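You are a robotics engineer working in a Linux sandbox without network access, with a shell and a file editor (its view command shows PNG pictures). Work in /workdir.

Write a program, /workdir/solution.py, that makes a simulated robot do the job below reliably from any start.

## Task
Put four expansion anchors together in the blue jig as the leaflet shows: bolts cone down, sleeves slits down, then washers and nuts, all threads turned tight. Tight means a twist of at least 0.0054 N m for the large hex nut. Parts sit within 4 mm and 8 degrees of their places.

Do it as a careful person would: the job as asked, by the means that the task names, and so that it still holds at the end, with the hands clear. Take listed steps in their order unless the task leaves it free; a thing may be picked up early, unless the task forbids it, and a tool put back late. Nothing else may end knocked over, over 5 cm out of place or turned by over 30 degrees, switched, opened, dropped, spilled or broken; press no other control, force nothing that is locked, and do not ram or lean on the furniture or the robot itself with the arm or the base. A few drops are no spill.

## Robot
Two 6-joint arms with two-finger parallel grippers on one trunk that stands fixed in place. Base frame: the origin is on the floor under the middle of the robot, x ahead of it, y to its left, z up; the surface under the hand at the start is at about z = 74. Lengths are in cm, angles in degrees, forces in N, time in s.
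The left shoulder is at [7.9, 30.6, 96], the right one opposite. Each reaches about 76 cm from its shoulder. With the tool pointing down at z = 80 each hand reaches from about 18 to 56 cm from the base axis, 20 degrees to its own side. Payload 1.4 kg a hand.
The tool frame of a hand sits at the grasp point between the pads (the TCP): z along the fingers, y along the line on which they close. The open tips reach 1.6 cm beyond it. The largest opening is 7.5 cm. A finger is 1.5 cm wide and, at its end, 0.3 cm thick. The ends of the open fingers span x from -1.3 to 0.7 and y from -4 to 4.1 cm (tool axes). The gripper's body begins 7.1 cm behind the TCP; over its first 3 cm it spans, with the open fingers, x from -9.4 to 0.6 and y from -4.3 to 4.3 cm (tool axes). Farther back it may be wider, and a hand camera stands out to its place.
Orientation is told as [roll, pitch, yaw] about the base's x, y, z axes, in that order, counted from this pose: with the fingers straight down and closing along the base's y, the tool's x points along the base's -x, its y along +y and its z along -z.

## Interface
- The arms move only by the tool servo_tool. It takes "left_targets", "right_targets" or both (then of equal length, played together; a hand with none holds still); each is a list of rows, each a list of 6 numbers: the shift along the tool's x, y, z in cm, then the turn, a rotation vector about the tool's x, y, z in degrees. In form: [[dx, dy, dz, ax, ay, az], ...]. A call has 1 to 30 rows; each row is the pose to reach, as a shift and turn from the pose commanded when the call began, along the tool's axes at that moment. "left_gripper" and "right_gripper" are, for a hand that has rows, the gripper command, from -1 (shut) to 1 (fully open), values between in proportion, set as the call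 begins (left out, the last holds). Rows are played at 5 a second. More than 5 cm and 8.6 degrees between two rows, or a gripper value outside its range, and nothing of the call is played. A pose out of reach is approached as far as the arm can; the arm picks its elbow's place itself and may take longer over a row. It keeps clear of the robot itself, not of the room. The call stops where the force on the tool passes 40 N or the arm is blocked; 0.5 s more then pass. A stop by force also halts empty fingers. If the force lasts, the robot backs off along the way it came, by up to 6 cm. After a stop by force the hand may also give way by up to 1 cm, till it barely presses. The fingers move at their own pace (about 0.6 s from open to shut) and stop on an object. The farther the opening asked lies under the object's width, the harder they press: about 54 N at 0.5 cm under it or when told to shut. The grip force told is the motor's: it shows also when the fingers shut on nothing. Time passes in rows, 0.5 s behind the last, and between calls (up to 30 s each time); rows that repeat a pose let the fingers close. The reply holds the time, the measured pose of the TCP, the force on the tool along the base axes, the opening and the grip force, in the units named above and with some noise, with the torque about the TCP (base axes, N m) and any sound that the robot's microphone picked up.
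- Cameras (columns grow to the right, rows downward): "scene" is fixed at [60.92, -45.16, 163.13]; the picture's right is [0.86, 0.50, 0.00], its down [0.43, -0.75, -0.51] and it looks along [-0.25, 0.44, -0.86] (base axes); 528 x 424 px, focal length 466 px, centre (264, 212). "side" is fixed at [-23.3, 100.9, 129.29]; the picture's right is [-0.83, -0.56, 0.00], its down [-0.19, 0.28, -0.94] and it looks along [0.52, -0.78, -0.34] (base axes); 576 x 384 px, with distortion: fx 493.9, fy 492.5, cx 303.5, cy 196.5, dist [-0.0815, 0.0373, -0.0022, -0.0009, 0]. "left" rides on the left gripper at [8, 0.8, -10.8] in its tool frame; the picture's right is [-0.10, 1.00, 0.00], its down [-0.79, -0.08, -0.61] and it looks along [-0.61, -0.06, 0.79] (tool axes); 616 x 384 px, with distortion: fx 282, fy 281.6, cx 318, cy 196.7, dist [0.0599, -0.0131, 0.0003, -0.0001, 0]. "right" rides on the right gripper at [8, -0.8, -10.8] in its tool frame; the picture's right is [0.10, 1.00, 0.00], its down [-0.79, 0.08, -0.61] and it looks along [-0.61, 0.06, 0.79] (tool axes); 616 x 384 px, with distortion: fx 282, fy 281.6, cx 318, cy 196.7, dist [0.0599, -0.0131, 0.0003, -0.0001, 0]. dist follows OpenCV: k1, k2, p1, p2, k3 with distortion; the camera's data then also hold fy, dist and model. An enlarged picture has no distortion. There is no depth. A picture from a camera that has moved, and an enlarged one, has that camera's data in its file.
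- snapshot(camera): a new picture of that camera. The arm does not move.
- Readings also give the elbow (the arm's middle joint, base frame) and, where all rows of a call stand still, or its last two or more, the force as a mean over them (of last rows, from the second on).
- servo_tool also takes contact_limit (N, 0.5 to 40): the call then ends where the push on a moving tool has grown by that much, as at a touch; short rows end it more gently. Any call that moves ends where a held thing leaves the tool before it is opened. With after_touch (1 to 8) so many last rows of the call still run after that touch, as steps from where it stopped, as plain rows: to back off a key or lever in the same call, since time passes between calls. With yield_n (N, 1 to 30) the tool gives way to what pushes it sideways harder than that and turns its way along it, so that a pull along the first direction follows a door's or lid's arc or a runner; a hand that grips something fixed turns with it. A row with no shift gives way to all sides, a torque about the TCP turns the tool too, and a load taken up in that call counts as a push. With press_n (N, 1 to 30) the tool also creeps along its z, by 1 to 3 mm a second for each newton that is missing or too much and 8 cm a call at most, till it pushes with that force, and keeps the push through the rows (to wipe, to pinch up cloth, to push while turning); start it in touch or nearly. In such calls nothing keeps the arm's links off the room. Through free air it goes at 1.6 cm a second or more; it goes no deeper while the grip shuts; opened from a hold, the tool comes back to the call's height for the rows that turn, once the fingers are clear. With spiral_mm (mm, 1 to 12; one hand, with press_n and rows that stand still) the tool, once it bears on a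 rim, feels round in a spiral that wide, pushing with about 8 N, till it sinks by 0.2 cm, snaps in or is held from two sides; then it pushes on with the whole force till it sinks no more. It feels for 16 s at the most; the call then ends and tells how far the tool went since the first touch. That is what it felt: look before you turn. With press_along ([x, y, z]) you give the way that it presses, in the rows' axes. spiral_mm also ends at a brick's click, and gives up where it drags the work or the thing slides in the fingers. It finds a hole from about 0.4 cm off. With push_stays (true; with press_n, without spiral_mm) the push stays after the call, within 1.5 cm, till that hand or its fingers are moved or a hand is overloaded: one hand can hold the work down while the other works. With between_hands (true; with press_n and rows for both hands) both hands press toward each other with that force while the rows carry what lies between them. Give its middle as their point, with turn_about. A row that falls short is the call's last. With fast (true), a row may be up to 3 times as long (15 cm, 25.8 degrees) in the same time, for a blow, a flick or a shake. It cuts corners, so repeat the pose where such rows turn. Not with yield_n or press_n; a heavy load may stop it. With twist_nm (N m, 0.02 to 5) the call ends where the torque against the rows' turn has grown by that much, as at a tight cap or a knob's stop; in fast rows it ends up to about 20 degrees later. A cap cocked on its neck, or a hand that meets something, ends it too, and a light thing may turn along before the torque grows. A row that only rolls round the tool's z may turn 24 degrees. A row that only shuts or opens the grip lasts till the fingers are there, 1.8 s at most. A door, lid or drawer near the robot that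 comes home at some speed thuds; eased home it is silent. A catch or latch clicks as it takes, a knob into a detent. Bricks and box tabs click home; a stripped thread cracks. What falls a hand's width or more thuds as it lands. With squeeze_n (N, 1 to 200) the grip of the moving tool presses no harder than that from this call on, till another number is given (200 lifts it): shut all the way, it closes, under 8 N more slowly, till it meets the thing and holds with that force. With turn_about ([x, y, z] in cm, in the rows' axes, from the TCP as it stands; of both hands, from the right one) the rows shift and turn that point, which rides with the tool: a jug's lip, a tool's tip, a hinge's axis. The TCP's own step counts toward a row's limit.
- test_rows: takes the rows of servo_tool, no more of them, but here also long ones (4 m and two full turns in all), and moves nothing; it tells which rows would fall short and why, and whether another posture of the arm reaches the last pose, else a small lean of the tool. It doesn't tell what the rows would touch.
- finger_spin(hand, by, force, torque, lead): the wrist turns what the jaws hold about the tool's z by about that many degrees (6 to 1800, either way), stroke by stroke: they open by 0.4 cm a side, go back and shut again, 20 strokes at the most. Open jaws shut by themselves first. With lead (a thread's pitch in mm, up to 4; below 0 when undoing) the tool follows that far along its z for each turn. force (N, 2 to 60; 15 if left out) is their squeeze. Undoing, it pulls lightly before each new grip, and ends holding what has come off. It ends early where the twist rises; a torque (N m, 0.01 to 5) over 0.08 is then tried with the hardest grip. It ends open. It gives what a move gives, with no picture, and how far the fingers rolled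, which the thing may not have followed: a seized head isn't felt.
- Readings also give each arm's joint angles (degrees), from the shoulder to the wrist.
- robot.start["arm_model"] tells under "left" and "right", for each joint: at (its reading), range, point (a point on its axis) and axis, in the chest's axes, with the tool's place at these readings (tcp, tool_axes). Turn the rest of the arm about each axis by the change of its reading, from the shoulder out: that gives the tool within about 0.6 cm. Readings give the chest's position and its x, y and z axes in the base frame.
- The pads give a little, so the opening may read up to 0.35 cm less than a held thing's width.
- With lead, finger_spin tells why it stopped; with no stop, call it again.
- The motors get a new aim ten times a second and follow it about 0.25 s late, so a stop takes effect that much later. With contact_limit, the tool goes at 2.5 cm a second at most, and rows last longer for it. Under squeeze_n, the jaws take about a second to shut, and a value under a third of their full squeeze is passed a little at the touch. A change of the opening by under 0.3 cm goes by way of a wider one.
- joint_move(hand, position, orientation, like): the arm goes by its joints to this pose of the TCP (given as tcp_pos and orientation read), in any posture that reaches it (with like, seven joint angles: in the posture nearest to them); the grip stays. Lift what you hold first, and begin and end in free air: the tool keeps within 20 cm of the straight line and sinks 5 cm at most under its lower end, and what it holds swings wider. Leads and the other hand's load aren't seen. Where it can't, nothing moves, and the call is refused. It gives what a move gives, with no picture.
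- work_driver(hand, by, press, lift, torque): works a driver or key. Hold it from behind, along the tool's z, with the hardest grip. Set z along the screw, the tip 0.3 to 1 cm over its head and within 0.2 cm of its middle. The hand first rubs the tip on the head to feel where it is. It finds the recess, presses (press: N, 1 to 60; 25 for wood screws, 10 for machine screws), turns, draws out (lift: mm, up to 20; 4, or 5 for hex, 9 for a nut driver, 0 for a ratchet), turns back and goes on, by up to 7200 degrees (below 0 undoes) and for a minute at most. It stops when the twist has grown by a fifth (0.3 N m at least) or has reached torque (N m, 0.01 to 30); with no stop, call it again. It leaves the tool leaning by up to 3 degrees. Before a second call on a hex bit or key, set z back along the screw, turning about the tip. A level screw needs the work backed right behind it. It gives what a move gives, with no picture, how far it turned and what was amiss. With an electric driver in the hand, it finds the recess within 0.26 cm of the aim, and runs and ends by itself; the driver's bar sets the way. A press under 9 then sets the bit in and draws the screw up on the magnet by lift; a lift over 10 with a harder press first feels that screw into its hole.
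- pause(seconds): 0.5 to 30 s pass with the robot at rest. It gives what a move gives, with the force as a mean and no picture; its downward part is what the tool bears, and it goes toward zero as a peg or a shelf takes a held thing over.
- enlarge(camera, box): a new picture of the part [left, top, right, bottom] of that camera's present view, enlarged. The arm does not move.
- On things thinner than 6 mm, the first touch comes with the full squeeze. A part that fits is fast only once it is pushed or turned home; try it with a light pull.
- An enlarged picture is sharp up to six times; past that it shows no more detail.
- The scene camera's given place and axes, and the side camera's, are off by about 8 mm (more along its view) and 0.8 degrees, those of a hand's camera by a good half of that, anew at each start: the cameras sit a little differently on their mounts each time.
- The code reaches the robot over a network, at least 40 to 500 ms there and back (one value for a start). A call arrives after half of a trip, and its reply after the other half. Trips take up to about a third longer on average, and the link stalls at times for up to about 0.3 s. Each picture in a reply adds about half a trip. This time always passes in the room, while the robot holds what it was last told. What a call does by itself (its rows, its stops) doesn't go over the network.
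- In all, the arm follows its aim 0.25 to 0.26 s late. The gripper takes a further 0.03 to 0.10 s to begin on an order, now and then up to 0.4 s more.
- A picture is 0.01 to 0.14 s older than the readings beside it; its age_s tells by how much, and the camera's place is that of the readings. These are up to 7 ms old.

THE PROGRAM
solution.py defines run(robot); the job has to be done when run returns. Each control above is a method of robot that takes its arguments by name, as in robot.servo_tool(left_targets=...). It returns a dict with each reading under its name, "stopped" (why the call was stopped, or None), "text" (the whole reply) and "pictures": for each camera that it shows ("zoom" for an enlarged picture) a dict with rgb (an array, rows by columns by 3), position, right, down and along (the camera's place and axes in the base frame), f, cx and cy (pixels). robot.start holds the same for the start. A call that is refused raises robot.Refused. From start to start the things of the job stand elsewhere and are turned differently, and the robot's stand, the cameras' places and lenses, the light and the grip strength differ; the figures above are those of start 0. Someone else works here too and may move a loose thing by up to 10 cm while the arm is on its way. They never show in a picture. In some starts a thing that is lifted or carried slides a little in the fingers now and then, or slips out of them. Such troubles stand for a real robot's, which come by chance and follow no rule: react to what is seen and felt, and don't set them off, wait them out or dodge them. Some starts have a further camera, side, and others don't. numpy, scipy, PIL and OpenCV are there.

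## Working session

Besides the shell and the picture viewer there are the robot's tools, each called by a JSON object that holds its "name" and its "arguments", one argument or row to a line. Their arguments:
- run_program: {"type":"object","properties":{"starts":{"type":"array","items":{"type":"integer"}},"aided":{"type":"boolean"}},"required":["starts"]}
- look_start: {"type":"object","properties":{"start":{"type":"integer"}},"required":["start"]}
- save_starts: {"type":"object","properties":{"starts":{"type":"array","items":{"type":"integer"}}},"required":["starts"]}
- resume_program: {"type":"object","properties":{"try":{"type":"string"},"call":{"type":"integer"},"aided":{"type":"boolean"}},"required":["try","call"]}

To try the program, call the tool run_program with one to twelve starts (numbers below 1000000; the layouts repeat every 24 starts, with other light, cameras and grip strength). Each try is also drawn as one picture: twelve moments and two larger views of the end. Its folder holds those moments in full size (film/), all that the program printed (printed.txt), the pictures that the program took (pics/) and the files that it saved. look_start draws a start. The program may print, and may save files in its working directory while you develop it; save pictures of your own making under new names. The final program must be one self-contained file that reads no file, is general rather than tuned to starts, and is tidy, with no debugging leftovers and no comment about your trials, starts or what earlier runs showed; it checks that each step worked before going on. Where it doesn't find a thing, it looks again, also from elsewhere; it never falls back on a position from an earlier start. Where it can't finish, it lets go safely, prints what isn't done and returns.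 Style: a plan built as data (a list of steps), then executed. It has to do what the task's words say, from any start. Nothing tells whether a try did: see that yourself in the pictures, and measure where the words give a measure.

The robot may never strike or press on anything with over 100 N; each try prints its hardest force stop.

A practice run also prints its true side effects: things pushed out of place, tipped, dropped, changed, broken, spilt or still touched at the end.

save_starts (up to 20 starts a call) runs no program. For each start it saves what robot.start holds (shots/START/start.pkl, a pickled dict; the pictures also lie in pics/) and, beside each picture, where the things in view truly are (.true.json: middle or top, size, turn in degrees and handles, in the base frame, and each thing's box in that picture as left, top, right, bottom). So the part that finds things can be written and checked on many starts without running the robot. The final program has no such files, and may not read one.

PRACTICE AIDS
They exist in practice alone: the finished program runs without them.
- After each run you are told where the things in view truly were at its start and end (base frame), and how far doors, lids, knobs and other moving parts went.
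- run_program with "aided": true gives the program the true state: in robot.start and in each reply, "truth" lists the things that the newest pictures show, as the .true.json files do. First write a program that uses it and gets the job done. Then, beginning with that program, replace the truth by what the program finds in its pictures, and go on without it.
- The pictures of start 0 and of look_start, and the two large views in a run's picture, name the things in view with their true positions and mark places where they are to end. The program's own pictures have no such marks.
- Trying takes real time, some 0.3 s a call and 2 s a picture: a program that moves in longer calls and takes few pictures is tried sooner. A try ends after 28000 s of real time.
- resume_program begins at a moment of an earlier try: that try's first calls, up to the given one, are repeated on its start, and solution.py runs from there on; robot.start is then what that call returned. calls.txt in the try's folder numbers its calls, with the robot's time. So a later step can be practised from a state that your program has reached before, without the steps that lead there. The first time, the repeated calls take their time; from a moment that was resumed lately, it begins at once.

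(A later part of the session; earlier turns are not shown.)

```bash
cd /workdir && cat dev/src/a_*.py dev/src/b_*.py dev/src/c_*.py
```

```text
import copy
import functools
import itertools
import math
from dataclasses import dataclass

import cv2
import numpy as np
from scipy import ndimage as ndi
from scipy.optimize import least_squares
from scipy.spatial.transform import Rotation

# ---------------------------------------------------------------- sizes (cm)

TABLE = 74.0
JIG_LENGTH, JIG_WIDTH, JIG_HEIGHT = 26.0, 5.0, 3.4
JIG_TOP = TABLE + JIG_HEIGHT
HOLES = (-9.9, -3.3, 3.3, 9.9)
NUT_FLATS, NUT_HEIGHT = 1.9, 1.0
NUT_HOLD = 30.0                 # the hand's heading from the nut's x at which the pads lie firmly
PITCH = 0.175
TRAY_HALF = {"bolt tray": (10.05, 10.15), "sleeve tray": (10.0, 10.57)}
TRAY_FLOOR, TRAY_RIM = 0.4, 1.0
LEAFLET_HALF = 21.0
TIP = 1.6                       # the finger tips lie this far beyond the TCP
FULL_GAP = 7.5
UNSEEN = 0.15                   # the match granted to an edge that is out of view

X, Y, Z = np.eye(3)
DOWN = np.diag([-1.0, 1.0, -1.0])


class Trouble(Exception):
    """A step did not work."""


# ------------------------------------------------------------------ geometry

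def rot(v):
    """Rotation matrix of a rotation vector in degrees."""
    return cv2.Rodrigues(np.radians(np.asarray(v, float)))[0]


def unrot(R):
    return Rotation.from_matrix(R).as_rotvec(degrees=True)


def frame(R=None, p=(0, 0, 0)):
    T = np.eye(4)
    T[:3, 3] = p
    if R is not None:
        T[:3, :3] = R
    return T


def inv(T):
    return frame(T[:3, :3].T, -T[:3, :3].T @ T[:3, 3])


def apply(T, points):
    return np.asarray(points, float) @ T[:3, :3].T + T[:3, 3]


def shifted(T, d):
    return frame(T[:3, :3], T[:3, 3] + d)


def flat(x, y, yaw=0.0, z=TABLE):
    """A level pose."""
    return frame(rot(Z * yaw), (x, y, z))


def yaw_of(T):
    return bearing(T[:3, 0])


def turned(T, point, turn):
    """The pose T, turned by a rotation vector about a point."""
    R = rot(turn)
    return frame(R, point - R @ point) @ T


def nudge(x):
    """Pose of six numbers: a rotation vector, then a shift."""
    return frame(rot(x[:3]), x[3:6])


def unnudge(T):
    return np.r_[unrot(T[:3, :3]), T[:3, 3]]


def norm(v):
    return float(np.linalg.norm(v))


def unit(v):
    return v / np.linalg.norm(v, axis=-1, keepdims=True)


def bearing(v):
    return math.degrees(math.atan2(v[1], v[0]))


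def level(degrees):
    """Horizontal unit vector with that bearing."""
    return rot(Z * degrees) @ X


def wrap(angle, period=360.0):
    return (angle + period / 2) % period - period / 2


def attitude(heading, lean=0.0):
    """Tool axes: the camera faces `heading`, the fingers lean that way from straight down."""
    return rot(Z * heading) @ rot(-Y * lean) @ DOWN


def between(A, B, share):
    turn = unrot(A[:3, :3].T @ B[:3, :3])
    return frame(A[:3, :3] @ rot(turn * share), A[:3, 3] + (B[:3, 3] - A[:3, 3]) * share)


def apart(A, B):
    """Distance and angle between two poses."""
    return norm(A[:3, 3] - B[:3, 3]), norm(unrot(A[:3, :3].T @ B[:3, :3]))



# ------------------------------------------------------------------ pictures

class View:
    """A picture without distortion, the pose of its camera, and a mask of what is hidden."""

    def __init__(self, picture):
        self.rgb = np.asarray(picture["rgb"])
        axes = np.array([picture["right"], picture["down"], picture["along"]], float).T
        self.pose = self.told = frame(Rotation.from_matrix(axes).as_matrix(), picture["position"])
        self.focal = np.array([picture["f"], picture.get("fy", picture["f"])], float)
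        self.centre = np.array([picture["cx"], picture["cy"]], float) - 0.5
        self.size = np.array(self.rgb.shape[1::-1])
        self.hidden = np.zeros(self.rgb.shape[:2], np.uint8)
        if np.any(picture.get("dist", 0)):
            K = np.vstack([np.c_[np.diag(self.focal), self.centre], Z])
            source, _ = cv2.initUndistortRectifyMap(K, np.array(picture["dist"], float), None, K,
                                                    self.size.tolist(), cv2.CV_32FC2)
            self.rgb = cv2.remap(self.rgb, source, None, cv2.INTER_CUBIC, borderMode=cv2.BORDER_REPLICATE)
            self.hidden[((source < 2) | (source > self.size - 3)).any(-1)] = 1
        self.image = cv2.GaussianBlur(self.rgb.astype(np.float32), (0, 0), 0.8)

    @property
    def eye(self):
        return self.pose[:3, 3]

    def project(self, points):
        local = apply(inv(self.pose), points)
        return local[..., :2] / np.maximum(local[..., 2:], 0.5) * self.focal + self.centre

    def ray(self, pixels):
        xy = (np.asarray(pixels, float) - self.centre) / self.focal
        return unit(np.concatenate([xy, np.ones_like(xy[..., :1])], -1)) @ self.pose[:3, :3].T

    def on_level(self, pixels, z):
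        ray = self.ray(pixels)
        return self.eye + ray * (z - self.eye[2]) / np.minimum(ray[..., 2:], -1e-3)

    def scale(self, point):
        """Pixels per cm at a point."""
        return self.focal[0] / max(apply(inv(self.pose), point)[2], 1.0)

    def sample(self, pixels, image=None):
        """Interpolated values at a two-dimensional array of pixels."""
        image = self.image if image is None else image
        return cv2.remap(image, pixels.astype(np.float32), None, cv2.INTER_LINEAR,
                         borderMode=cv2.BORDER_REPLICATE)

    def shows(self, pixels, margin=3):
        inside = ((pixels >= margin) & (pixels < self.size - margin)).all(-1)
        at = np.clip(pixels, 0, self.size - 1).astype(int)
        return inside & (self.hidden[at[..., 1], at[..., 0]] == 0)

    def hide(self, points, margin=0.0):
        """Masks the convex hull of some points, grown by a margin in cm."""
        hull = cv2.convexHull(np.clip(self.project(points), -9000, 9000).astype(np.int32))
        cv2.fillConvexPoly(self.hidden, hull, 1)
        grow = int(2 * margin * min(self.scale(np.mean(points, 0)), self.focal[0] / 5))
        if grow:
            cv2.polylines(self.hidden, [hull], True, 1, grow)

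    def without(self, hulls, margin):
        """A copy of the picture with some more things masked."""
        other = copy.copy(self)
        other.hidden = self.hidden.copy()
        for hull in hulls:
            other.hide(hull, margin)
        return other

    def tint(self):
        """For each pixel, how much bluer than red and how green it is, whatever the light."""
        red, green, blue = np.moveaxis(np.log(self.image + 8), -1, 0)
        return np.dstack([blue - red, green - (red + blue) / 2])

    def blueness(self):
        """A copy of the picture in which only the outlines of blue things show."""
        other = copy.copy(self)
        other.image = np.repeat(np.clip(self.tint()[..., :1], -0.2, 0.55) * 80, 3, -1)
        return other

    def edge_maps(self, blur):
        """How much each pixel looks like an edge, for twelve directions of the edge's normal."""
        image = cv2.GaussianBlur(self.image, (0, 0), 0.5 * blur)
        dx, dy = (cv2.Sobel(image, cv2.CV_32F, *order) * math.sqrt(blur) / 8 for order in ((1, 0), (0, 1)))
        xx, xy, yy = (dx * dx).sum(-1), (dx * dy).sum(-1), (dy * dy).sum(-1)
        maps = []
        for angle in np.arange(12) * np.pi / 12:
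            c, s = math.cos(angle), math.sin(angle)
            across = np.maximum(c * c * xx + 2 * c * s * xy + s * s * yy, 0)
            along, across = np.sqrt(np.maximum(xx + yy - across, 0)), np.sqrt(across)
            edge = np.maximum(across - 1.5 * along, 0) / (across + 5)
            edge[self.hidden > 0] = UNSEEN
            edge[[0, -1]] = edge[:, [0, -1]] = UNSEEN
            maps.append(cv2.GaussianBlur(edge, (0, 0), 0.5 * blur))
        return np.array(maps)


def segment(a, b, count):
    """Points on a straight edge, each with the edge's direction."""
    a, b = np.array(a, float), np.array(b, float)
    share = (np.arange(count)[:, None] + 0.5) / count
    return np.hstack([a + (b - a) * share, np.tile(unit(b - a), (count, 1))])


def ring(radius, z, count, x=0.0):
    angle = np.arange(count) * 2 * np.pi / count
    c, s, o = np.cos(angle), np.sin(angle), np.zeros(count)
    return np.stack([x + radius * c, radius * s, z + o, -s, c, o], 1)


def outline(view, shape, T, everywhere=False):
    """The visible edge points of a shape at pose T: own coordinates, pixels and normals."""
    edges = shape(apply(inv(T), view.eye))
    points = edges[:, :3]
    pixels = view.project(apply(T, points))
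    along = view.project(apply(T, points + 0.01 * edges[:, 3:])) - pixels
    normals = unit(along[:, ::-1] * [1, -1] + 1e-9)
    seen = view.shows(pixels) | everywhere
    return points[seen], pixels[seen], normals[seen]


def grid(step, *reaches):
    """Shifts at that spacing along some vectors, either way and as far as each is long."""
    shifts = np.zeros((1, 3))
    for reach in reaches:
        count = round(norm(reach) / step)
        shifts = (shifts[:, None] + np.linspace(-1, 1, 2 * count + 1)[:, None] * reach).reshape(-1, 3)
    return shifts


def match(view, maps, shape, T, shifts):
    """How well a shape's outline lies on edges, for each shift of it from the pose T."""
    points, _, normals = outline(view, shape, T, everywhere=True)
    bins = np.round(np.arctan2(normals[:, 1], normals[:, 0]) / np.pi * 12).astype(np.int32) % 12
    local = apply(inv(view.pose) @ T, points).astype(np.float32).T
    moves = (shifts @ view.pose[:3, :3]).astype(np.float32).T[:, :, None]
    depth = np.maximum(local[2] + moves[2], 1.0)
    column, row = (np.clip((local[k] + moves[k]) / depth * float(view.focal[k]) + float(view.centre[k] + 0.5),
                           0, view.size[k] - 1).astype(np.int32) for k in (0, 1))
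    return maps[bins, row, column].mean(1)


def search(view, shape, poses, step, *reaches):
    """The best match among some poses, each shifted over a grid: its score and pose."""
    maps = view.edge_maps(max(1.0, step * view.scale(poses[0][:3, 3])))
    shifts, best = grid(step, *reaches), (-1.0, None)
    distrust = 0.02 * (shifts ** 2).sum(1) / max(map(norm, reaches)) ** 2
    for T in poses:
        scores = match(view, maps, shape, T, shifts) - distrust
        if scores.max() > best[0]:
            best = float(scores.max()), shifted(T, shifts[scores.argmax()])
    return best


def nearest_edges(view, pixels, normals, reach):
    """Offset along each normal to the best colour edge, and that edge's strength."""
    steps = np.arange(-reach - 1, reach + 1.01, 0.5)
    colours = view.sample(pixels[:, None] + normals[:, None] * steps[:, None])
    slope = np.linalg.norm(colours[:, 2:] - colours[:, :-2], axis=-1)
    steps = steps[2:-2]
    before, here, after = slope[:, :-2], slope[:, 1:-1], slope[:, 2:]
    peak = (here >= before) & (here >= after)
    best = np.argmax(peak * np.sqrt(here) * (1 - 0.6 * (steps / reach) ** 2), 1)
    row = np.arange(len(pixels))
    a, b, c = before[row, best], here[row, best], after[row, best]
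    fine = np.clip(0.5 * (a - c) / np.minimum(a - 2 * b + c, -1e-6), -0.5, 0.5)
    return steps[best] + 0.5 * fine, b * peak[row, best]


class Fit:
    """A shape laid onto the edges in pictures.

    `spread` is the doubt in the guess: three turns, then three shifts, in the shape's own
    axes, or a root of their covariance. `score` is the share of the outline that lies on an
    edge, `count` the number of outline points in view.
    """

    def __init__(self, views, shape, guess, spread, reaches=(5, 4, 3, 2, 2), start=None):
        views = views if isinstance(views, list) else [views]
        root = np.diag(spread) if np.ndim(spread) == 1 else np.asarray(spread)
        self.pose, self.score, self.count = guess if start is None else start, 0.0, 0
        self.covariance = root @ root.T
        weights = np.linalg.pinv(root) @ unnudge(inv(guess) @ self.pose)
        self.pose = guess @ nudge(root @ weights)
        for reach in reaches:
            rows, misses, strengths = [], [], []
            for view in views:
                points, pixels, normals = outline(view, shape, self.pose)
                if len(points) < 4:
                    continue
                grain = max(1.0, view.scale(apply(self.pose, points.mean(0))) / 35)
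                offsets, strength = nearest_edges(view, pixels, normals, reach * grain)
                moved = [view.project(apply(guess @ nudge(root @ (weights + 0.01 * e)), points))
                         for e in np.eye(len(weights))]
                rows.append(np.stack([((m - pixels) * normals).sum(1) for m in moved], 1) / 0.01 / grain)
                misses.append(offsets / grain)
                strengths.append(strength)
            if not rows:
                return
            J, miss, strength = np.vstack(rows), np.concatenate(misses), np.concatenate(strengths)
            trust = np.clip((strength - 1.5) / 6, 0, 1)
            step = np.zeros(len(weights))
            for width in reach * np.array([1.0, 0.5, 0.3, 0.2, 0.2]):
                w = trust / (1 + ((miss - J @ step) / width) ** 2) ** 2
                normal = J.T @ (J * w[:, None]) + np.eye(len(weights))
                step = np.linalg.solve(normal, J.T @ (w * miss) - weights)
            weights = weights + step
            self.pose = guess @ nudge(root @ weights)
            self.covariance = root @ np.linalg.inv(normal) @ root.T
            self.score = float(np.mean((abs(miss - J @ step) < 0.9) & (strength > 3)))
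            self.count = len(miss)

    @property
    def place(self):
        return self.pose[:3, 3]

# -------------------------------------------------------------------- shapes
# A shape maps the eye's place in its own axes to the edges that show from there.

def finger_shape(gap):
    def shape(eye):
        edges = []
        for side in (-1, 1):
            def at(x, out, z):
                return x, side * (gap / 2 + out), z
            edges += [segment(at(0.48, 0.08, 1.625), at(0.48, 0.16, 1.625), 3),
                      segment(at(0.48, 0.35, 1.35), at(0.48, 0.783, -1.06), 20)[:-1],
                      segment(at(0.48, 0.783, -1.06), at(0.48, 2.047, -4.06), 20)[1:]]
            if side * eye[1] < gap / 2 - 0.3:
                edges += [segment(at(0.18, 0.006, TIP), at(-0.75, 0.006, TIP), 8)[:-1],
                          segment(at(-0.75, 0.006, TIP), at(-3.26, 0.082, -1.4), 20)[1:]]
        return np.vstack(edges)
    return shape


def gripper_hulls(gap):
    """Convex pieces of the gripper, in tool axes."""
    cuts = ((1.63, -0.75, 0.3), (-1.06, -3.0, 0.78), (-7.1, -8.0, 3.35))
    hulls = [list(itertools.product((-9.4, 0.7), (-7.5, 7.5), (-6.0, -9.0)))]
    for side in (-1, 1):
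        for pair in (cuts[:2], cuts[1:]):
            hulls.append([(x, side * (gap / 2 + out), z) for z, far, thick in pair
                          for x in (0.48, far) for out in (0, thick)])
    return [np.array(hull) for hull in hulls]


def jig_shape(empty=range(4)):
    """The jig, from the middle of its top, with the holes that are empty."""
    a, b, h = JIG_LENGTH / 2, JIG_WIDTH / 2, -JIG_HEIGHT

    def shape(eye):
        edges = []
        for s in (-1, 1):
            edges += [segment((-a, s * b, 0), (a, s * b, 0), 60),
                      segment((s * a, -b, 0), (s * a, b, 0), 16)]
            if s * eye[1] > b + 2:
                edges.append(segment((-a, s * b, h), (a, s * b, h), 30))
            if s * eye[0] > a + 2:
                edges.append(segment((s * a, -b, h), (s * a, b, h), 8))
            for t in (-1, 1):
                if (t * eye[0] > a) != (s * eye[1] > b):
                    edges.append(segment((t * a, s * b, 0), (t * a, s * b, h), 8))
        for k in empty:
            rim = ring(0.88, -0.2, 24, HOLES[k])
            sight = eye - rim[:, :3]
            outward = (rim[:, :3] - (HOLES[k], 0, -0.2)) / 0.88
            edges.append(rim[(sight * outward).sum(1) < 0.8 * sight[:, 2]])
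        return np.vstack(edges)
    return shape


def tray_shape(name):
    """A tray's silhouette, from the middle of its underside."""
    a, b = TRAY_HALF[name]

    def shape(eye):
        edges = []
        for s in (-1, 1):
            z = 0 if s * eye[0] > a else TRAY_RIM
            edges.append(segment((s * a, 1.3 - b, z), (s * a, b - 1.3, z), 40))
            z = 0 if s * eye[1] > b else TRAY_RIM
            edges.append(segment((1.3 - a, s * b, z), (a - 1.3, s * b, z), 40))
        return np.vstack(edges)
    return shape


def lathe(profile, rings, density=6):
    """A turned part. `profile` is its closed section as (radius, height), counter-clockwise;
    `rings` are the corners of it that show as lines."""
    profile = np.array(profile, float)
    section = np.zeros((2400, 300), np.uint8)
    cv2.fillPoly(section, [np.round(profile * 200 + [0, 200]).astype(np.int32)], 1)
    section[:, 0] = section[:, 1]
    section = cv2.erode(section, np.ones((3, 3), np.uint8))
    lines = np.vstack([ring(r, z, int(5 * density)) for r, z in rings])
    steps = np.geomspace(0.03, 10, 45)[:, None, None]

    def shape(eye):
        edges, away, side = [lines], math.hypot(*eye[:2]), math.atan2(eye[1], eye[0])
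        for (r0, z0), (r1, z1) in zip(profile, profile[1:]):
            facing = (r0 + (r1 - r0) / max(z1 - z0, 1e-6) * (eye[2] - z0)) / away
            if z1 - z0 > 0.2 and abs(facing) < 1:
                for angle in (side - math.acos(facing), side + math.acos(facing)):
                    c, s = math.cos(angle), math.sin(angle)
                    seen = (z1 - z0) * away / norm(eye - (0, 0, z0))
                    edges.append(segment((r0 * c, r0 * s, z0), (r1 * c, r1 * s, z1),
                                         math.ceil(density * seen)))
        edges = np.vstack(edges)
        way = edges[:, :3] + steps * unit(eye - edges[:, :3])
        rows = np.clip(way[..., 2] * 200 + 200.5, 0, 2399).astype(int)
        columns = np.clip(np.hypot(way[..., 0], way[..., 1]) * 200 + 0.5, 0, 299).astype(int)
        return edges[~section[rows, columns].any(0)]
    return shape


BOLT = lathe([(0, 0), (0.78, 0), (0.78, 0.12), (0.545, 2.0), (0.545, 5.45), (0.575, 5.46), (0.58, 8.6),
              (0.6, 8.7), (0.45, 9), (0, 9)], [(0.78, 0), (0.575, 5.46), (0.45, 9)])
SLEEVE = lathe([(0.65, 0), (0.8, 0), (0.8, 6.6), (0.65, 6.6)], [(0.8, 0), (0.8, 6.6), (0.65, 6.6)])
WASHER = lathe([(0.65, 0), (1.2, 0), (1.2, 0.25), (0.65, 0.25)], [(1.2, 0), (1.2, 0.25), (0.65, 0.25)])


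def nut_shape(eye):
    """The nut, from the middle of its underside, with two flats facing along y."""
    turns = np.arange(6) * 60.0
    corners = np.array([level(turn) for turn in turns]) * NUT_FLATS / math.sqrt(3)
    faces = [eye @ level(turn + 30) > NUT_FLATS / 2 for turn in turns]
    top = Z * NUT_HEIGHT
    edges = [ring(0.91, NUT_HEIGHT, 30), ring(0.645, NUT_HEIGHT, 18), ring(0.525, NUT_HEIGHT - 0.08, 18)]
    for k in range(6):
        a, b = corners[k], corners[(k + 1) % 6]
        for corner in (a, b):
            edges.append(segment(corner + top - 0.1 * Z, (a + b) / 2 + top - 0.01 * Z, 4))
            if faces[k]:
                edges.append(segment(corner + 0.1 * Z, (a + b) / 2 + 0.01 * Z, 3))
        if faces[k] != faces[k - 1]:
            edges.append(segment(a + 0.1 * Z, a + top - 0.1 * Z, 3))
    return np.vstack(edges)


def above(shape, z):
    """The part of a shape that lies above a height."""
    def part(eye):
        edges = shape(eye)
        return edges[edges[:, 2] > z]
    return part


def drum(radius, bottom, top):
    """Points that enclose a cylinder."""
    return np.vstack([ring(radius * 1.04, z, 12)[:, :3] for z in (bottom, top)])


def box_corners(a, b, bottom, top):
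    return np.array(list(itertools.product((-a, a), (-b, b), (bottom, top))))


@dataclass
class Kind:
    """A kind of part. Its origin is the middle of the end that goes down."""
    shape: object
    length: float
    radius: float
    width: float        # where the fingers hold it
    seat: float         # height of its origin over the jig's top, once fitted
    hover: float        # height at which it is aimed at its place
    squeeze: float


KINDS = {"bolt": Kind(BOLT, 9.0, 0.78, 1.1, -2.6, 1.5, 200),
         "sleeve": Kind(SLEEVE, 6.6, 0.8, 1.6, -1.43, 2.0, 200),
         "washer": Kind(WASHER, 0.25, 1.2, 2.4, 5.17, 3.0, 15),
         "nut": Kind(nut_shape, NUT_HEIGHT, 1.1, NUT_FLATS, 5.42, 3.0, 200)}
BOLT_TIP = KINDS["bolt"].seat + KINDS["bolt"].length
```

```bash
cd /workdir && cat dev/src/d_*.py dev/src/f_*.py
```

```text
# ---------------------------------------------------------------------- arms

JOINTS = [0, 1, 3, 4, 5, 6]
MOUNTS = {"left": nudge(np.array([-28.42, -31.36, 91.76, 7.984, 0.784, -10.70])),
          "right": nudge(np.array([-30.555, -27.713, 81.09, 7.984, -0.79, -10.737]))}
# Doubt in an arm's model: joint zeros, joint sag, the stand's turn and shift, the camera's turn
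# about the finger tips. The left arm sets the frame, so the right one may stand farther off in it.
ARM_DOUBT = {side: np.array([2.5] * 6 + [0.3, 0.3, 0.6] + [0.4, 0.4, 0.1, off, off, 0.3] + [0.25] * 3)
             for side, off in (("left", 0.3), ("right", 2.0))}


def angle_about(axis, a, b):
    a, b = a - axis * (a @ axis), b - axis * (b @ axis)
    return math.degrees(math.atan2(np.cross(a, b) @ axis, a @ b))


class Arm:
    """One arm. All poses are true ones: the readings, corrected by what the camera has shown."""

    def __init__(self, robot, side):
        self.robot, self.side = robot, side
        self.sign = 1 if side == "left" else -1
        model = robot.start["arm_model"][side]
        chest = np.array(robot.start["chest position"])
        self.at = np.array(model["at"])[JOINTS]
        self.range = np.array(model["range"])[JOINTS]
        self.axes = unit(np.array(model["axis"])[JOINTS])
        self.points = np.array(model["point"])[JOINTS] + chest
        self.home = frame(Rotation.from_matrix(np.array(model["tool_axes"]).T).as_matrix(),
                          model["tcp"] + chest)
        self.wrist = self.points[5] + self.axes[5] * ((self.points[4] - self.points[5]) @ self.axes[5])
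        self.errors = np.zeros(len(ARM_DOUBT[side]))
        self.mount = self.seat = MOUNTS[side]
        self.lens = self.wood = None
        self.sightings = []
        self.load = None            # the part in the fingers, with its pose in tool axes
        self.resting = False
        self.take(robot.start)
        self.aim, self.lag = self.told, np.zeros(3)

    # -- readings

    def take(self, reply):
        def get(name):
            return np.array(reply[f"{self.side}_{name}"], float)
        turn = Rotation.from_euler("xyz", get("orientation"), degrees=True).as_matrix()
        self.told = frame(turn @ DOWN, get("tcp_pos"))
        self.joints = get("joint angles")[JOINTS]
        self.gap = float(get("finger_gap"))
        self.text = reply["text"]

    @property
    def tool(self):
        return self.correction(self.joints) @ self.told

    @property
    def place(self):
        return self.tool[:3, 3]

    @property
    def base(self):
        return self.points[0]

    # -- kinematics

    def chain(self, joints):
        """The joints' axes and points, and the tool's pose."""
        T, axes, points = np.eye(4), [], []
        for axis, point, angle in zip(self.axes, self.points, joints - self.at):
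            axes.append(T[:3, :3] @ axis)
            points.append(apply(T, point))
            R = rot(axis * angle)
            T = T @ frame(R, point - R @ point)
        return np.array(axes), np.array(points), T @ self.home

    def correction(self, joints, errors=None, chain=None):
        """What carries the tool from where it is read to where it is."""
        errors = self.errors if errors is None else errors
        axes, points, tool = chain or self.chain(joints)
        weights = ((points[2], 12.0), (points[3], 10.0), (apply(tool, (-4.4, 0, -12)), 12.0))
        offsets = errors[:6].copy()
        for k in range(3):
            load = sum(newton * np.cross(axes[k + 1], at - points[k + 1])[2] for at, newton in weights[k:])
            offsets[k + 1] -= errors[6 + k] * load / 100
        T = frame(p=points[0]) @ nudge(errors[9:15]) @ frame(p=-points[0])
        for axis, point, angle in zip(axes, points, offsets):
            R = rot(axis * angle)
            T = T @ frame(R, point - R @ point)
        return T

    def solve(self, T):
        """The joint angles of a pose as it is read, or None if it is too far."""
        a, p = self.axes, self.points
        motion = T @ inv(self.home)
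        wrist = apply(motion, self.wrist)
        swing = angle_about(a[0], self.wrist - p[0], wrist - p[0])
        back = rot(-a[0] * swing)
        wrist, R = p[0] + back @ (wrist - p[0]), back @ motion[:3, :3]
        side = math.degrees(math.asin(np.clip(R @ a[5] @ a[1], -1, 1)) - math.asin(a[5] @ a[1]))
        side *= np.sign(np.cross(a[4], a[5]) @ a[1])
        pitch = angle_about(a[1], rot(a[4] * side) @ a[5], R @ a[5])
        roll = angle_about(a[5], a[4], rot(-a[4] * side) @ rot(-a[1] * pitch) @ R @ a[4])
        span = wrist - rot(a[1] * pitch) @ (self.wrist - p[3]) - p[1]
        upper, fore = p[2] - p[1], p[3] - p[2]
        bend = (span @ span - upper @ upper - fore @ fore) / (2 * norm(upper) * norm(fore))
        if abs(bend) > 1:
            return None
        elbow = math.degrees(math.acos(bend)) - angle_about(a[1], upper, fore)
        shoulder = angle_about(a[1], upper + rot(a[1] * elbow) @ fore, span)
        return wrap(self.at + [swing, shoulder, elbow, pitch - shoulder - elbow, side, roll])

    def posture(self, T, rounds=3):
        """The joint readings and the read pose that put the tool at T, or None."""
        joints, told = self.solve(T), T
        for _ in range(rounds):
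            if joints is None:
                return None
            told = inv(self.correction(joints)) @ T
            joints = self.solve(told)
        return None if joints is None else (joints, told)

    def ease(self, T):
        """Degrees to spare in the joints at T; below zero where the arm should not go."""
        found = self.posture(T, 1)
        if found is None:
            return -90.0
        joints = found[0]
        spare = min((joints - self.range[:, 0]).min(), (self.range[:, 1] - joints).min(), joints[2] - 30)
        corners = apply(T, [(9, 0, -11), (-9, 0, -9), (-4.4, 0, -17), (-4.4, 7, -9), (-4.4, -7, -9)])
        room = np.maximum(corners[:, 0] - 16, corners[:, 2] - 108).min()
        return min(spare, 5 * room + 5) if room > 0 else 5 * room

    # -- moving

    def play(self, poses, gap=None, **options):
        """Runs through true poses. Tells whether the last was reached without a stop."""
        aims = []
        for T in poses:
            found = self.posture(T)
            aims.append(shifted(found[1] if found else inv(self.correction(self.joints)) @ T, self.lag))
        rows, last = [], self.aim
        for aim in aims:
            far, turn = apart(last, aim)
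            count = math.ceil(max(far / 4.8, turn / 8.4, 1e-6))
            rows += [between(last, aim, (k + 1) / count) for k in range(count)]
            last = aim
        self.resting = False
        if gap is not None:
            options.update(self.opening(gap))
        size = math.ceil(len(rows) / math.ceil(len(rows) / 30))
        return all(self.send(rows[first:first + size], **options) for first in range(0, len(rows), size))

    def send(self, rows, **options):
        steps = [np.roll(unnudge(inv(self.aim) @ T), 3).tolist() for T in rows]
        reply = self.robot.servo_tool(**{f"{self.side}_targets": steps}, **options)
        self.take(reply)
        self.aim = rows[-1]
        if reply["stopped"] or "out of reach" in reply["text"]:
            self.resume()
            return False
        return True

    def resume(self):
        """Takes up from where the arm stands, after a move that it has ended by itself."""
        self.aim, self.lag = self.told, np.zeros(3)

    def line(self, T, step=2.5, rest=1, **options):
        """Moves straight to T, at `step` cm a row."""
        start = self.correction(self.joints) @ shifted(self.aim, -self.lag)
        far, turn = apart(start, T)
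        count = math.ceil(max(far / step, turn / 8, 1e-6))
        return self.play([between(start, T, (k + 1) / count) for k in range(count)] + [T] * rest, **options)

    def relax(self):
        """Stops pressing on whatever the hand has come to rest against."""
        self.lag = np.zeros(3)
        self.line(self.tool, 0.5)

    def sweep(self, T):
        """Poses from here to T, evenly in the joints."""
        found = self.posture(T)
        if found is None:
            raise Trouble(f"the {self.side} hand does not reach {np.round(T[:3, 3], 1)}")
        fine = []
        for share in np.linspace(0, 1, 61):
            joints = self.joints + (found[0] - self.joints) * share
            chain = self.chain(joints)
            fine.append(self.correction(joints, chain=chain) @ chain[2])
        poses = [self.tool]
        for way, after in zip(fine[1:], fine[2:]):
            far, turn = apart(poses[-1], after)
            if far > 3.5 or turn > 8:
                poses.append(way)
        return poses + [T]

    def settle(self, T, point=(0, 0, TIP), within=0.08, tries=4):
        """Brings a point of the tool to where it lies at T, against the joints' friction."""
        for _ in range(tries):
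            miss = apply(T, point) - apply(self.tool, point)
            if norm(miss * [1, 1, 0.6]) < within:
                break
            self.lag = np.clip(self.lag + 0.85 * miss, -1.0, 1.0)
            self.play([T])

    def grip(self, gap, **options):
        """Sets the fingers, with the arm holding still."""
        for _ in range(2):
            if self.send([self.aim] * 4, **self.opening(gap), **options):
                return

    def opening(self, gap):
        return {f"{self.side}_gripper": float(np.clip(2 * gap / FULL_GAP - 1, -1, 1))}

    # -- looking

    def look(self, points=None, margin=0.0):
        """A picture from the hand: all of it, or enlarged to some points with a margin in cm."""
        if points is None:
            view = View(self.robot.snapshot(camera=self.side)["pictures"][self.side])
            self.lens = view.focal, view.centre, view.size
        else:
            focal, centre, size = self.lens
            local = apply(inv(self.tool @ self.mount), np.atleast_2d(points))
            pixels = local[:, :2] / np.maximum(local[:, 2:], 1) * focal + centre
            half = np.ptp(pixels, axis=0) / 2 + margin * focal / max(local[:, 2].mean(), 1)
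            half = size * np.clip((half / size).max(), 1 / 12, 1 / 2)
            middle = np.clip((pixels.min(0) + pixels.max(0)) / 2, half, size - half)
            box = np.round(np.r_[middle - half, middle + half]).astype(int).tolist()
            view = View(self.robot.enlarge(camera=self.side, box=box)["pictures"]["zoom"])
        view.joints = self.joints
        self.locate(view)
        for hull in gripper_hulls(self.gap):
            view.hide(apply(view.tool, hull), 0.15 if points is None else 0.06)
        return view

    def locate(self, view):
        """Gives a picture the true poses of its camera and of the tool."""
        view.read = view.told @ inv(MOUNTS[self.side])
        view.tool = self.correction(view.joints) @ view.read
        view.pose = view.tool @ self.mount

    def find_fingers(self):
        """Measures how the camera sits on the hand, from the fingers' outline."""
        wide = self.look()
        views = [wide, self.look(apply(self.tool, (0, 0, 0.3)), 3.25)]
        for view in views:
            view.pose, view.hidden[:] = MOUNTS[self.side], 0
        shape = finger_shape(self.gap)
        start = search(wide, shape, [np.eye(4)], 0.12, 1.6 * X, 1.6 * Y, 1.6 * Z)[1]
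        for some in (views[:1], views):
            fit = Fit(some, shape, np.eye(4), [0.2, 0.2, 0.2, 0.4, 0.4, 0.4], start=start)
            start = fit.pose
        self.seat = self.mount = inv(fit.pose) @ MOUNTS[self.side]
        return fit.score

    def note(self, view, thing, fit):
        """Keeps a sighting of a thing for the calibration."""
        jitter = np.diag(np.array([0.08, 0.08, 0.12, 0.05, 0.05, 0.03]) ** 2)
        weigh = np.linalg.inv(np.linalg.cholesky(fit.covariance + jitter))
        self.sightings.append((view.joints, view.read, thing, inv(view.pose) @ fit.pose, weigh))

    def calibrate(self, fixed):
        """Fits the arm's model to its sightings, and the level poses of all things sighted but one.

        Returns those poses and each sighting's miss.
        """
        things = list(dict.fromkeys(sighting[2] for sighting in self.sightings))
        chains = [self.chain(sighting[0]) for sighting in self.sightings]
        spread, count, tips = ARM_DOUBT[self.side], len(self.errors), frame(p=(0, 0, TIP))

        def unpack(x):
            errors = x[:count] * spread
            poses = {thing: thing.pose @ flat(*w * (3, 3, 10) * (thing is not fixed), 0)
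                     for thing, w in zip(things, x[count:].reshape(-1, 3))}
            return errors, tips @ frame(rot(errors[15:])) @ inv(tips) @ self.seat, poses

        def misses(x):
            errors, mount, poses = unpack(x)
            return np.concatenate([x] + [
                weigh @ unnudge(inv(self.correction(joints, errors, chain) @ read @ mount @ seen) @ poses[thing])
                for chain, (joints, read, thing, seen, weigh) in zip(chains, self.sightings)])

        start = np.r_[self.errors / spread, np.zeros(3 * len(things))]
        result = least_squares(misses, start, loss="soft_l1", f_scale=2.0, ftol=1e-4)
        self.errors, self.mount, poses = unpack(result.x)
        return poses, abs(result.fun[len(start):]).reshape(-1, 6).max(1)

# ----------------------------------------------------------------- the bench

@dataclass(eq=False)
class Thing:
    kind: str
    pose: np.ndarray

    @property
    def place(self):
        return self.pose[:3, 3]


@dataclass(eq=False)
class Part(Thing):
    stowed: bool = False    # whether it lies where its tray is made to hold it
    tried: tuple = ()       # tool poses at which the fingers failed to take it

    @property
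    def middle(self):
        return apply(self.pose, Z * KINDS[self.kind].length / 2)

    @property
    def lying(self):
        return abs(self.pose[2, 2]) < 0.6

    @property
    def hull(self):
        return apply(self.pose, drum(KINDS[self.kind].radius, 0, KINDS[self.kind].length))


def lying_pose(kind, middle, yaw):
    """The pose of a part on its side, with the end that goes up pointing along `yaw`."""
    return frame(rot(Z * yaw) @ rot(Y * 90), middle) @ frame(p=-Z * KINDS[kind].length / 2)


def rolled_pose(kind, spot, yaw):
    """The pose of a part that lies on its side on the table."""
    height, dip = (0.68, 1.6) if kind == "bolt" else (KINDS[kind].radius, 0.0)
    middle = np.r_[spot[:2], TABLE + height]
    return turned(lying_pose(kind, middle, yaw), middle, level(yaw + 90) * dip)


def tray_load(tray):
    """The parts that a tray is made to hold, each in its cradle, on its peg or on the rail."""
    steps = np.arange(4) - 1.5
    if tray.kind == "bolt tray":
        return [Part("bolt", tray.pose @ lying_pose("bolt", (4.4 * k, 0, 2.05), -90), True) for k in steps]
    return [Part(kind, tray.pose @ frame(p=(x, 4.6 * k, z)), True) for k in steps
            for kind, x, z in (("sleeve", 6.0, TRAY_FLOOR), ("washer", 0.0, 1.25))]


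def tray_blocks(name):
    """A tray's rims and fittings, each as x, y, half sizes and height."""
    (a, b), steps = TRAY_HALF[name], np.arange(4) - 1.5
    blocks = [block for s in (-1, 1) for block in ((s * (a - 0.2), 0, 0.2, b, TRAY_RIM),
                                                   (0, s * (b - 0.2), a, 0.2, TRAY_RIM))]
    if name == "bolt tray":
        return blocks + [(4.4 * k, y, 1.0, 0.4, 2.0) for k in steps for y in (-2.9, 1.7)]
    return blocks + [(0, 0, 0.5, 8.8, 1.25)] + [(6.0, 4.6 * k, 0.6, 0.6, 2.0) for k in steps]


@functools.lru_cache(None)
def hand_balls(gap):
    """Balls that outline the hand, each as x, y, z and radius, in tool axes."""
    balls = [(8.3, 0, -11.5, 2.8), (-4.4, 0, -13, 4.5), (-4.4, 0, -18, 5.0)]
    for z in (TIP, 1.2, 0.8, 0.3, -0.4, -1.2, -2.5, -4.0, -5.5):
        thick = np.interp(-z, (-TIP, 1.06, 7.1), (0.3, 0.78, 3.35))
        balls += [(x, side * (gap / 2 + out), z, 0) for x in np.linspace(-0.75 - 0.84 * (TIP - z), 0.48, 5)
                  for side in (-1, 1) for out in (0, thick)]
    balls += [(x, y * wide, z, 0) for x in np.linspace(-9.4, 0.7, 5) for y in np.linspace(-1, 1, 5)
              for z, wide in ((-7.1, 4.3), (-10.0, 6.0))]
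    return np.array(balls)


def beside(points, blocks):
    """Level distance from each point to each block; below zero inside."""
    dx, dy = points[..., None, 0] - blocks[:, 0], points[..., None, 1] - blocks[:, 1]
    a = abs(dx * blocks[:, 2] + dy * blocks[:, 3]) - blocks[:, 4]
    b = abs(dy * blocks[:, 2] - dx * blocks[:, 3]) - blocks[:, 5]
    return np.hypot(np.maximum(a, 0), np.maximum(b, 0)) + np.minimum(np.maximum(a, b), 0)


def room(T, balls, blocks):
    """The least distance between some balls, carried at T, and the blocks."""
    points = apply(T, balls[:, :3])
    side, over = beside(points, blocks), points[:, 2:] - blocks[:, 6]
    distance = np.hypot(np.maximum(side, 0), np.maximum(over, 0)) + np.minimum(np.maximum(side, over), 0)
    return (distance - balls[:, 3:]).min()


def rise(T, balls, blocks, margin):
    """How far some balls, carried at T, must go up to pass over the blocks."""
    points, radii = apply(T, balls[:, :3]), balls[:, 3:] + margin
    return max(0.0, ((blocks[:, 6] + radii - points[:, 2:]) * (beside(points, blocks) < radii)).max())


def block(T, x, y, a, b, height):
    """An upright box on the table: its middle, the direction of its x, its half sizes, its top."""
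    return (*apply(T, (x, y, 0))[:2], T[0, 0], T[1, 0], a, b, TABLE + height)


class Bench:
    """What is known of the things on the table."""

    def __init__(self):
        self.jig = self.leaflet = self.front = None
        self.trays, self.loose = [], []
        self.fitted = [[] for _ in HOLES]

    def hole(self, index, height=0.0):
        return apply(self.jig.pose, (HOLES[index], 0, height))

    def parts(self, kind):
        return [part for part in self.loose if part.kind == kind]

    def tray_at(self, point, margin=0.0):
        for tray in self.trays:
            if (abs(apply(inv(tray.pose), point)[:2]) < np.add(TRAY_HALF[tray.kind], margin)).all():
                return tray
        return None

    def floor(self, point):
        """The height of the surface that a part rests on there."""
        if (abs(apply(inv(self.jig.pose), point)[:2]) < (JIG_LENGTH / 2, JIG_WIDTH / 2)).all():
            return JIG_TOP
        return TABLE + (TRAY_FLOOR if self.tray_at(point) else 0.0)

    def move(self, thing, T):
        """Gives the jig or a tray a new level pose; what lies on a tray goes along."""
        T = flat(*T[:2, 3], yaw_of(T), thing.place[2])
        for part in self.loose:
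            if self.tray_at(part.middle) is thing:
                part.pose = T @ inv(thing.pose) @ part.pose
        thing.pose = T

    def shape(self, thing):
        if thing.kind == "jig":
            return jig_shape([k for k, parts in enumerate(self.fitted) if not parts])
        return tray_shape(thing.kind)

    def anchor_hulls(self):
        return [self.hole(k) + drum(max(KINDS[kind].radius for kind in parts), 0, BOLT_TIP)
                for k, parts in enumerate(self.fitted) if parts]

    def jig_hull(self):
        return apply(self.jig.pose, box_corners(JIG_LENGTH / 2, JIG_WIDTH / 2, -JIG_HEIGHT, 0))

    def leaflet_hull(self):
        return apply(self.leaflet, [(x, s * LEAFLET_HALF, z) for s in (-1, 1) for x, z in ((0, 0), (9, 28), (18, 0))])

    def anchor_blocks(self, but=None):
        radii = {k: max(KINDS[kind].radius for kind in parts) for k, parts in enumerate(self.fitted) if parts}
        return [block(self.jig.pose, HOLES[k], 0, radius, radius, JIG_HEIGHT + BOLT_TIP + 0.1)
                for k, radius in radii.items() if k != but]

    def blocks(self, but=None, floors=True):
        """Everything as upright boxes, but for one thing or the anchor in one hole."""
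        everywhere = np.eye(4)
        if self.leaflet is None:
            return np.array([block(everywhere, 0, 0, 200, 200, 10), block(everywhere, 155, 0, 100, 200, 30)])
        blocks = [block(self.leaflet, 9, 0, 9 - 0.3 * z, LEAFLET_HALF, z + 4) for z in range(0, 28, 4)]
        if floors:
            blocks.append(block(everywhere, 0, 0, 200, 200, -0.5))
            blocks += [block(tray.pose, 0, 0, *TRAY_HALF[tray.kind], TRAY_FLOOR - 0.5) for tray in self.trays]
        blocks += [block(tray.pose, *row) for tray in self.trays for row in tray_blocks(tray.kind)]
        if but is not self.jig:
            blocks += [block(self.jig.pose, 0, 0, JIG_LENGTH / 2, JIG_WIDTH / 2, JIG_HEIGHT)] + self.anchor_blocks(but)
        for part in self.loose:
            if part is not but:
                T = flat(*part.middle[:2], bearing(part.pose[:3, 2 if part.lying else 0]))
                blocks.append(block(T, 0, 0, *apply(inv(T), part.hull).max(0)))
        return np.array(blocks)
```

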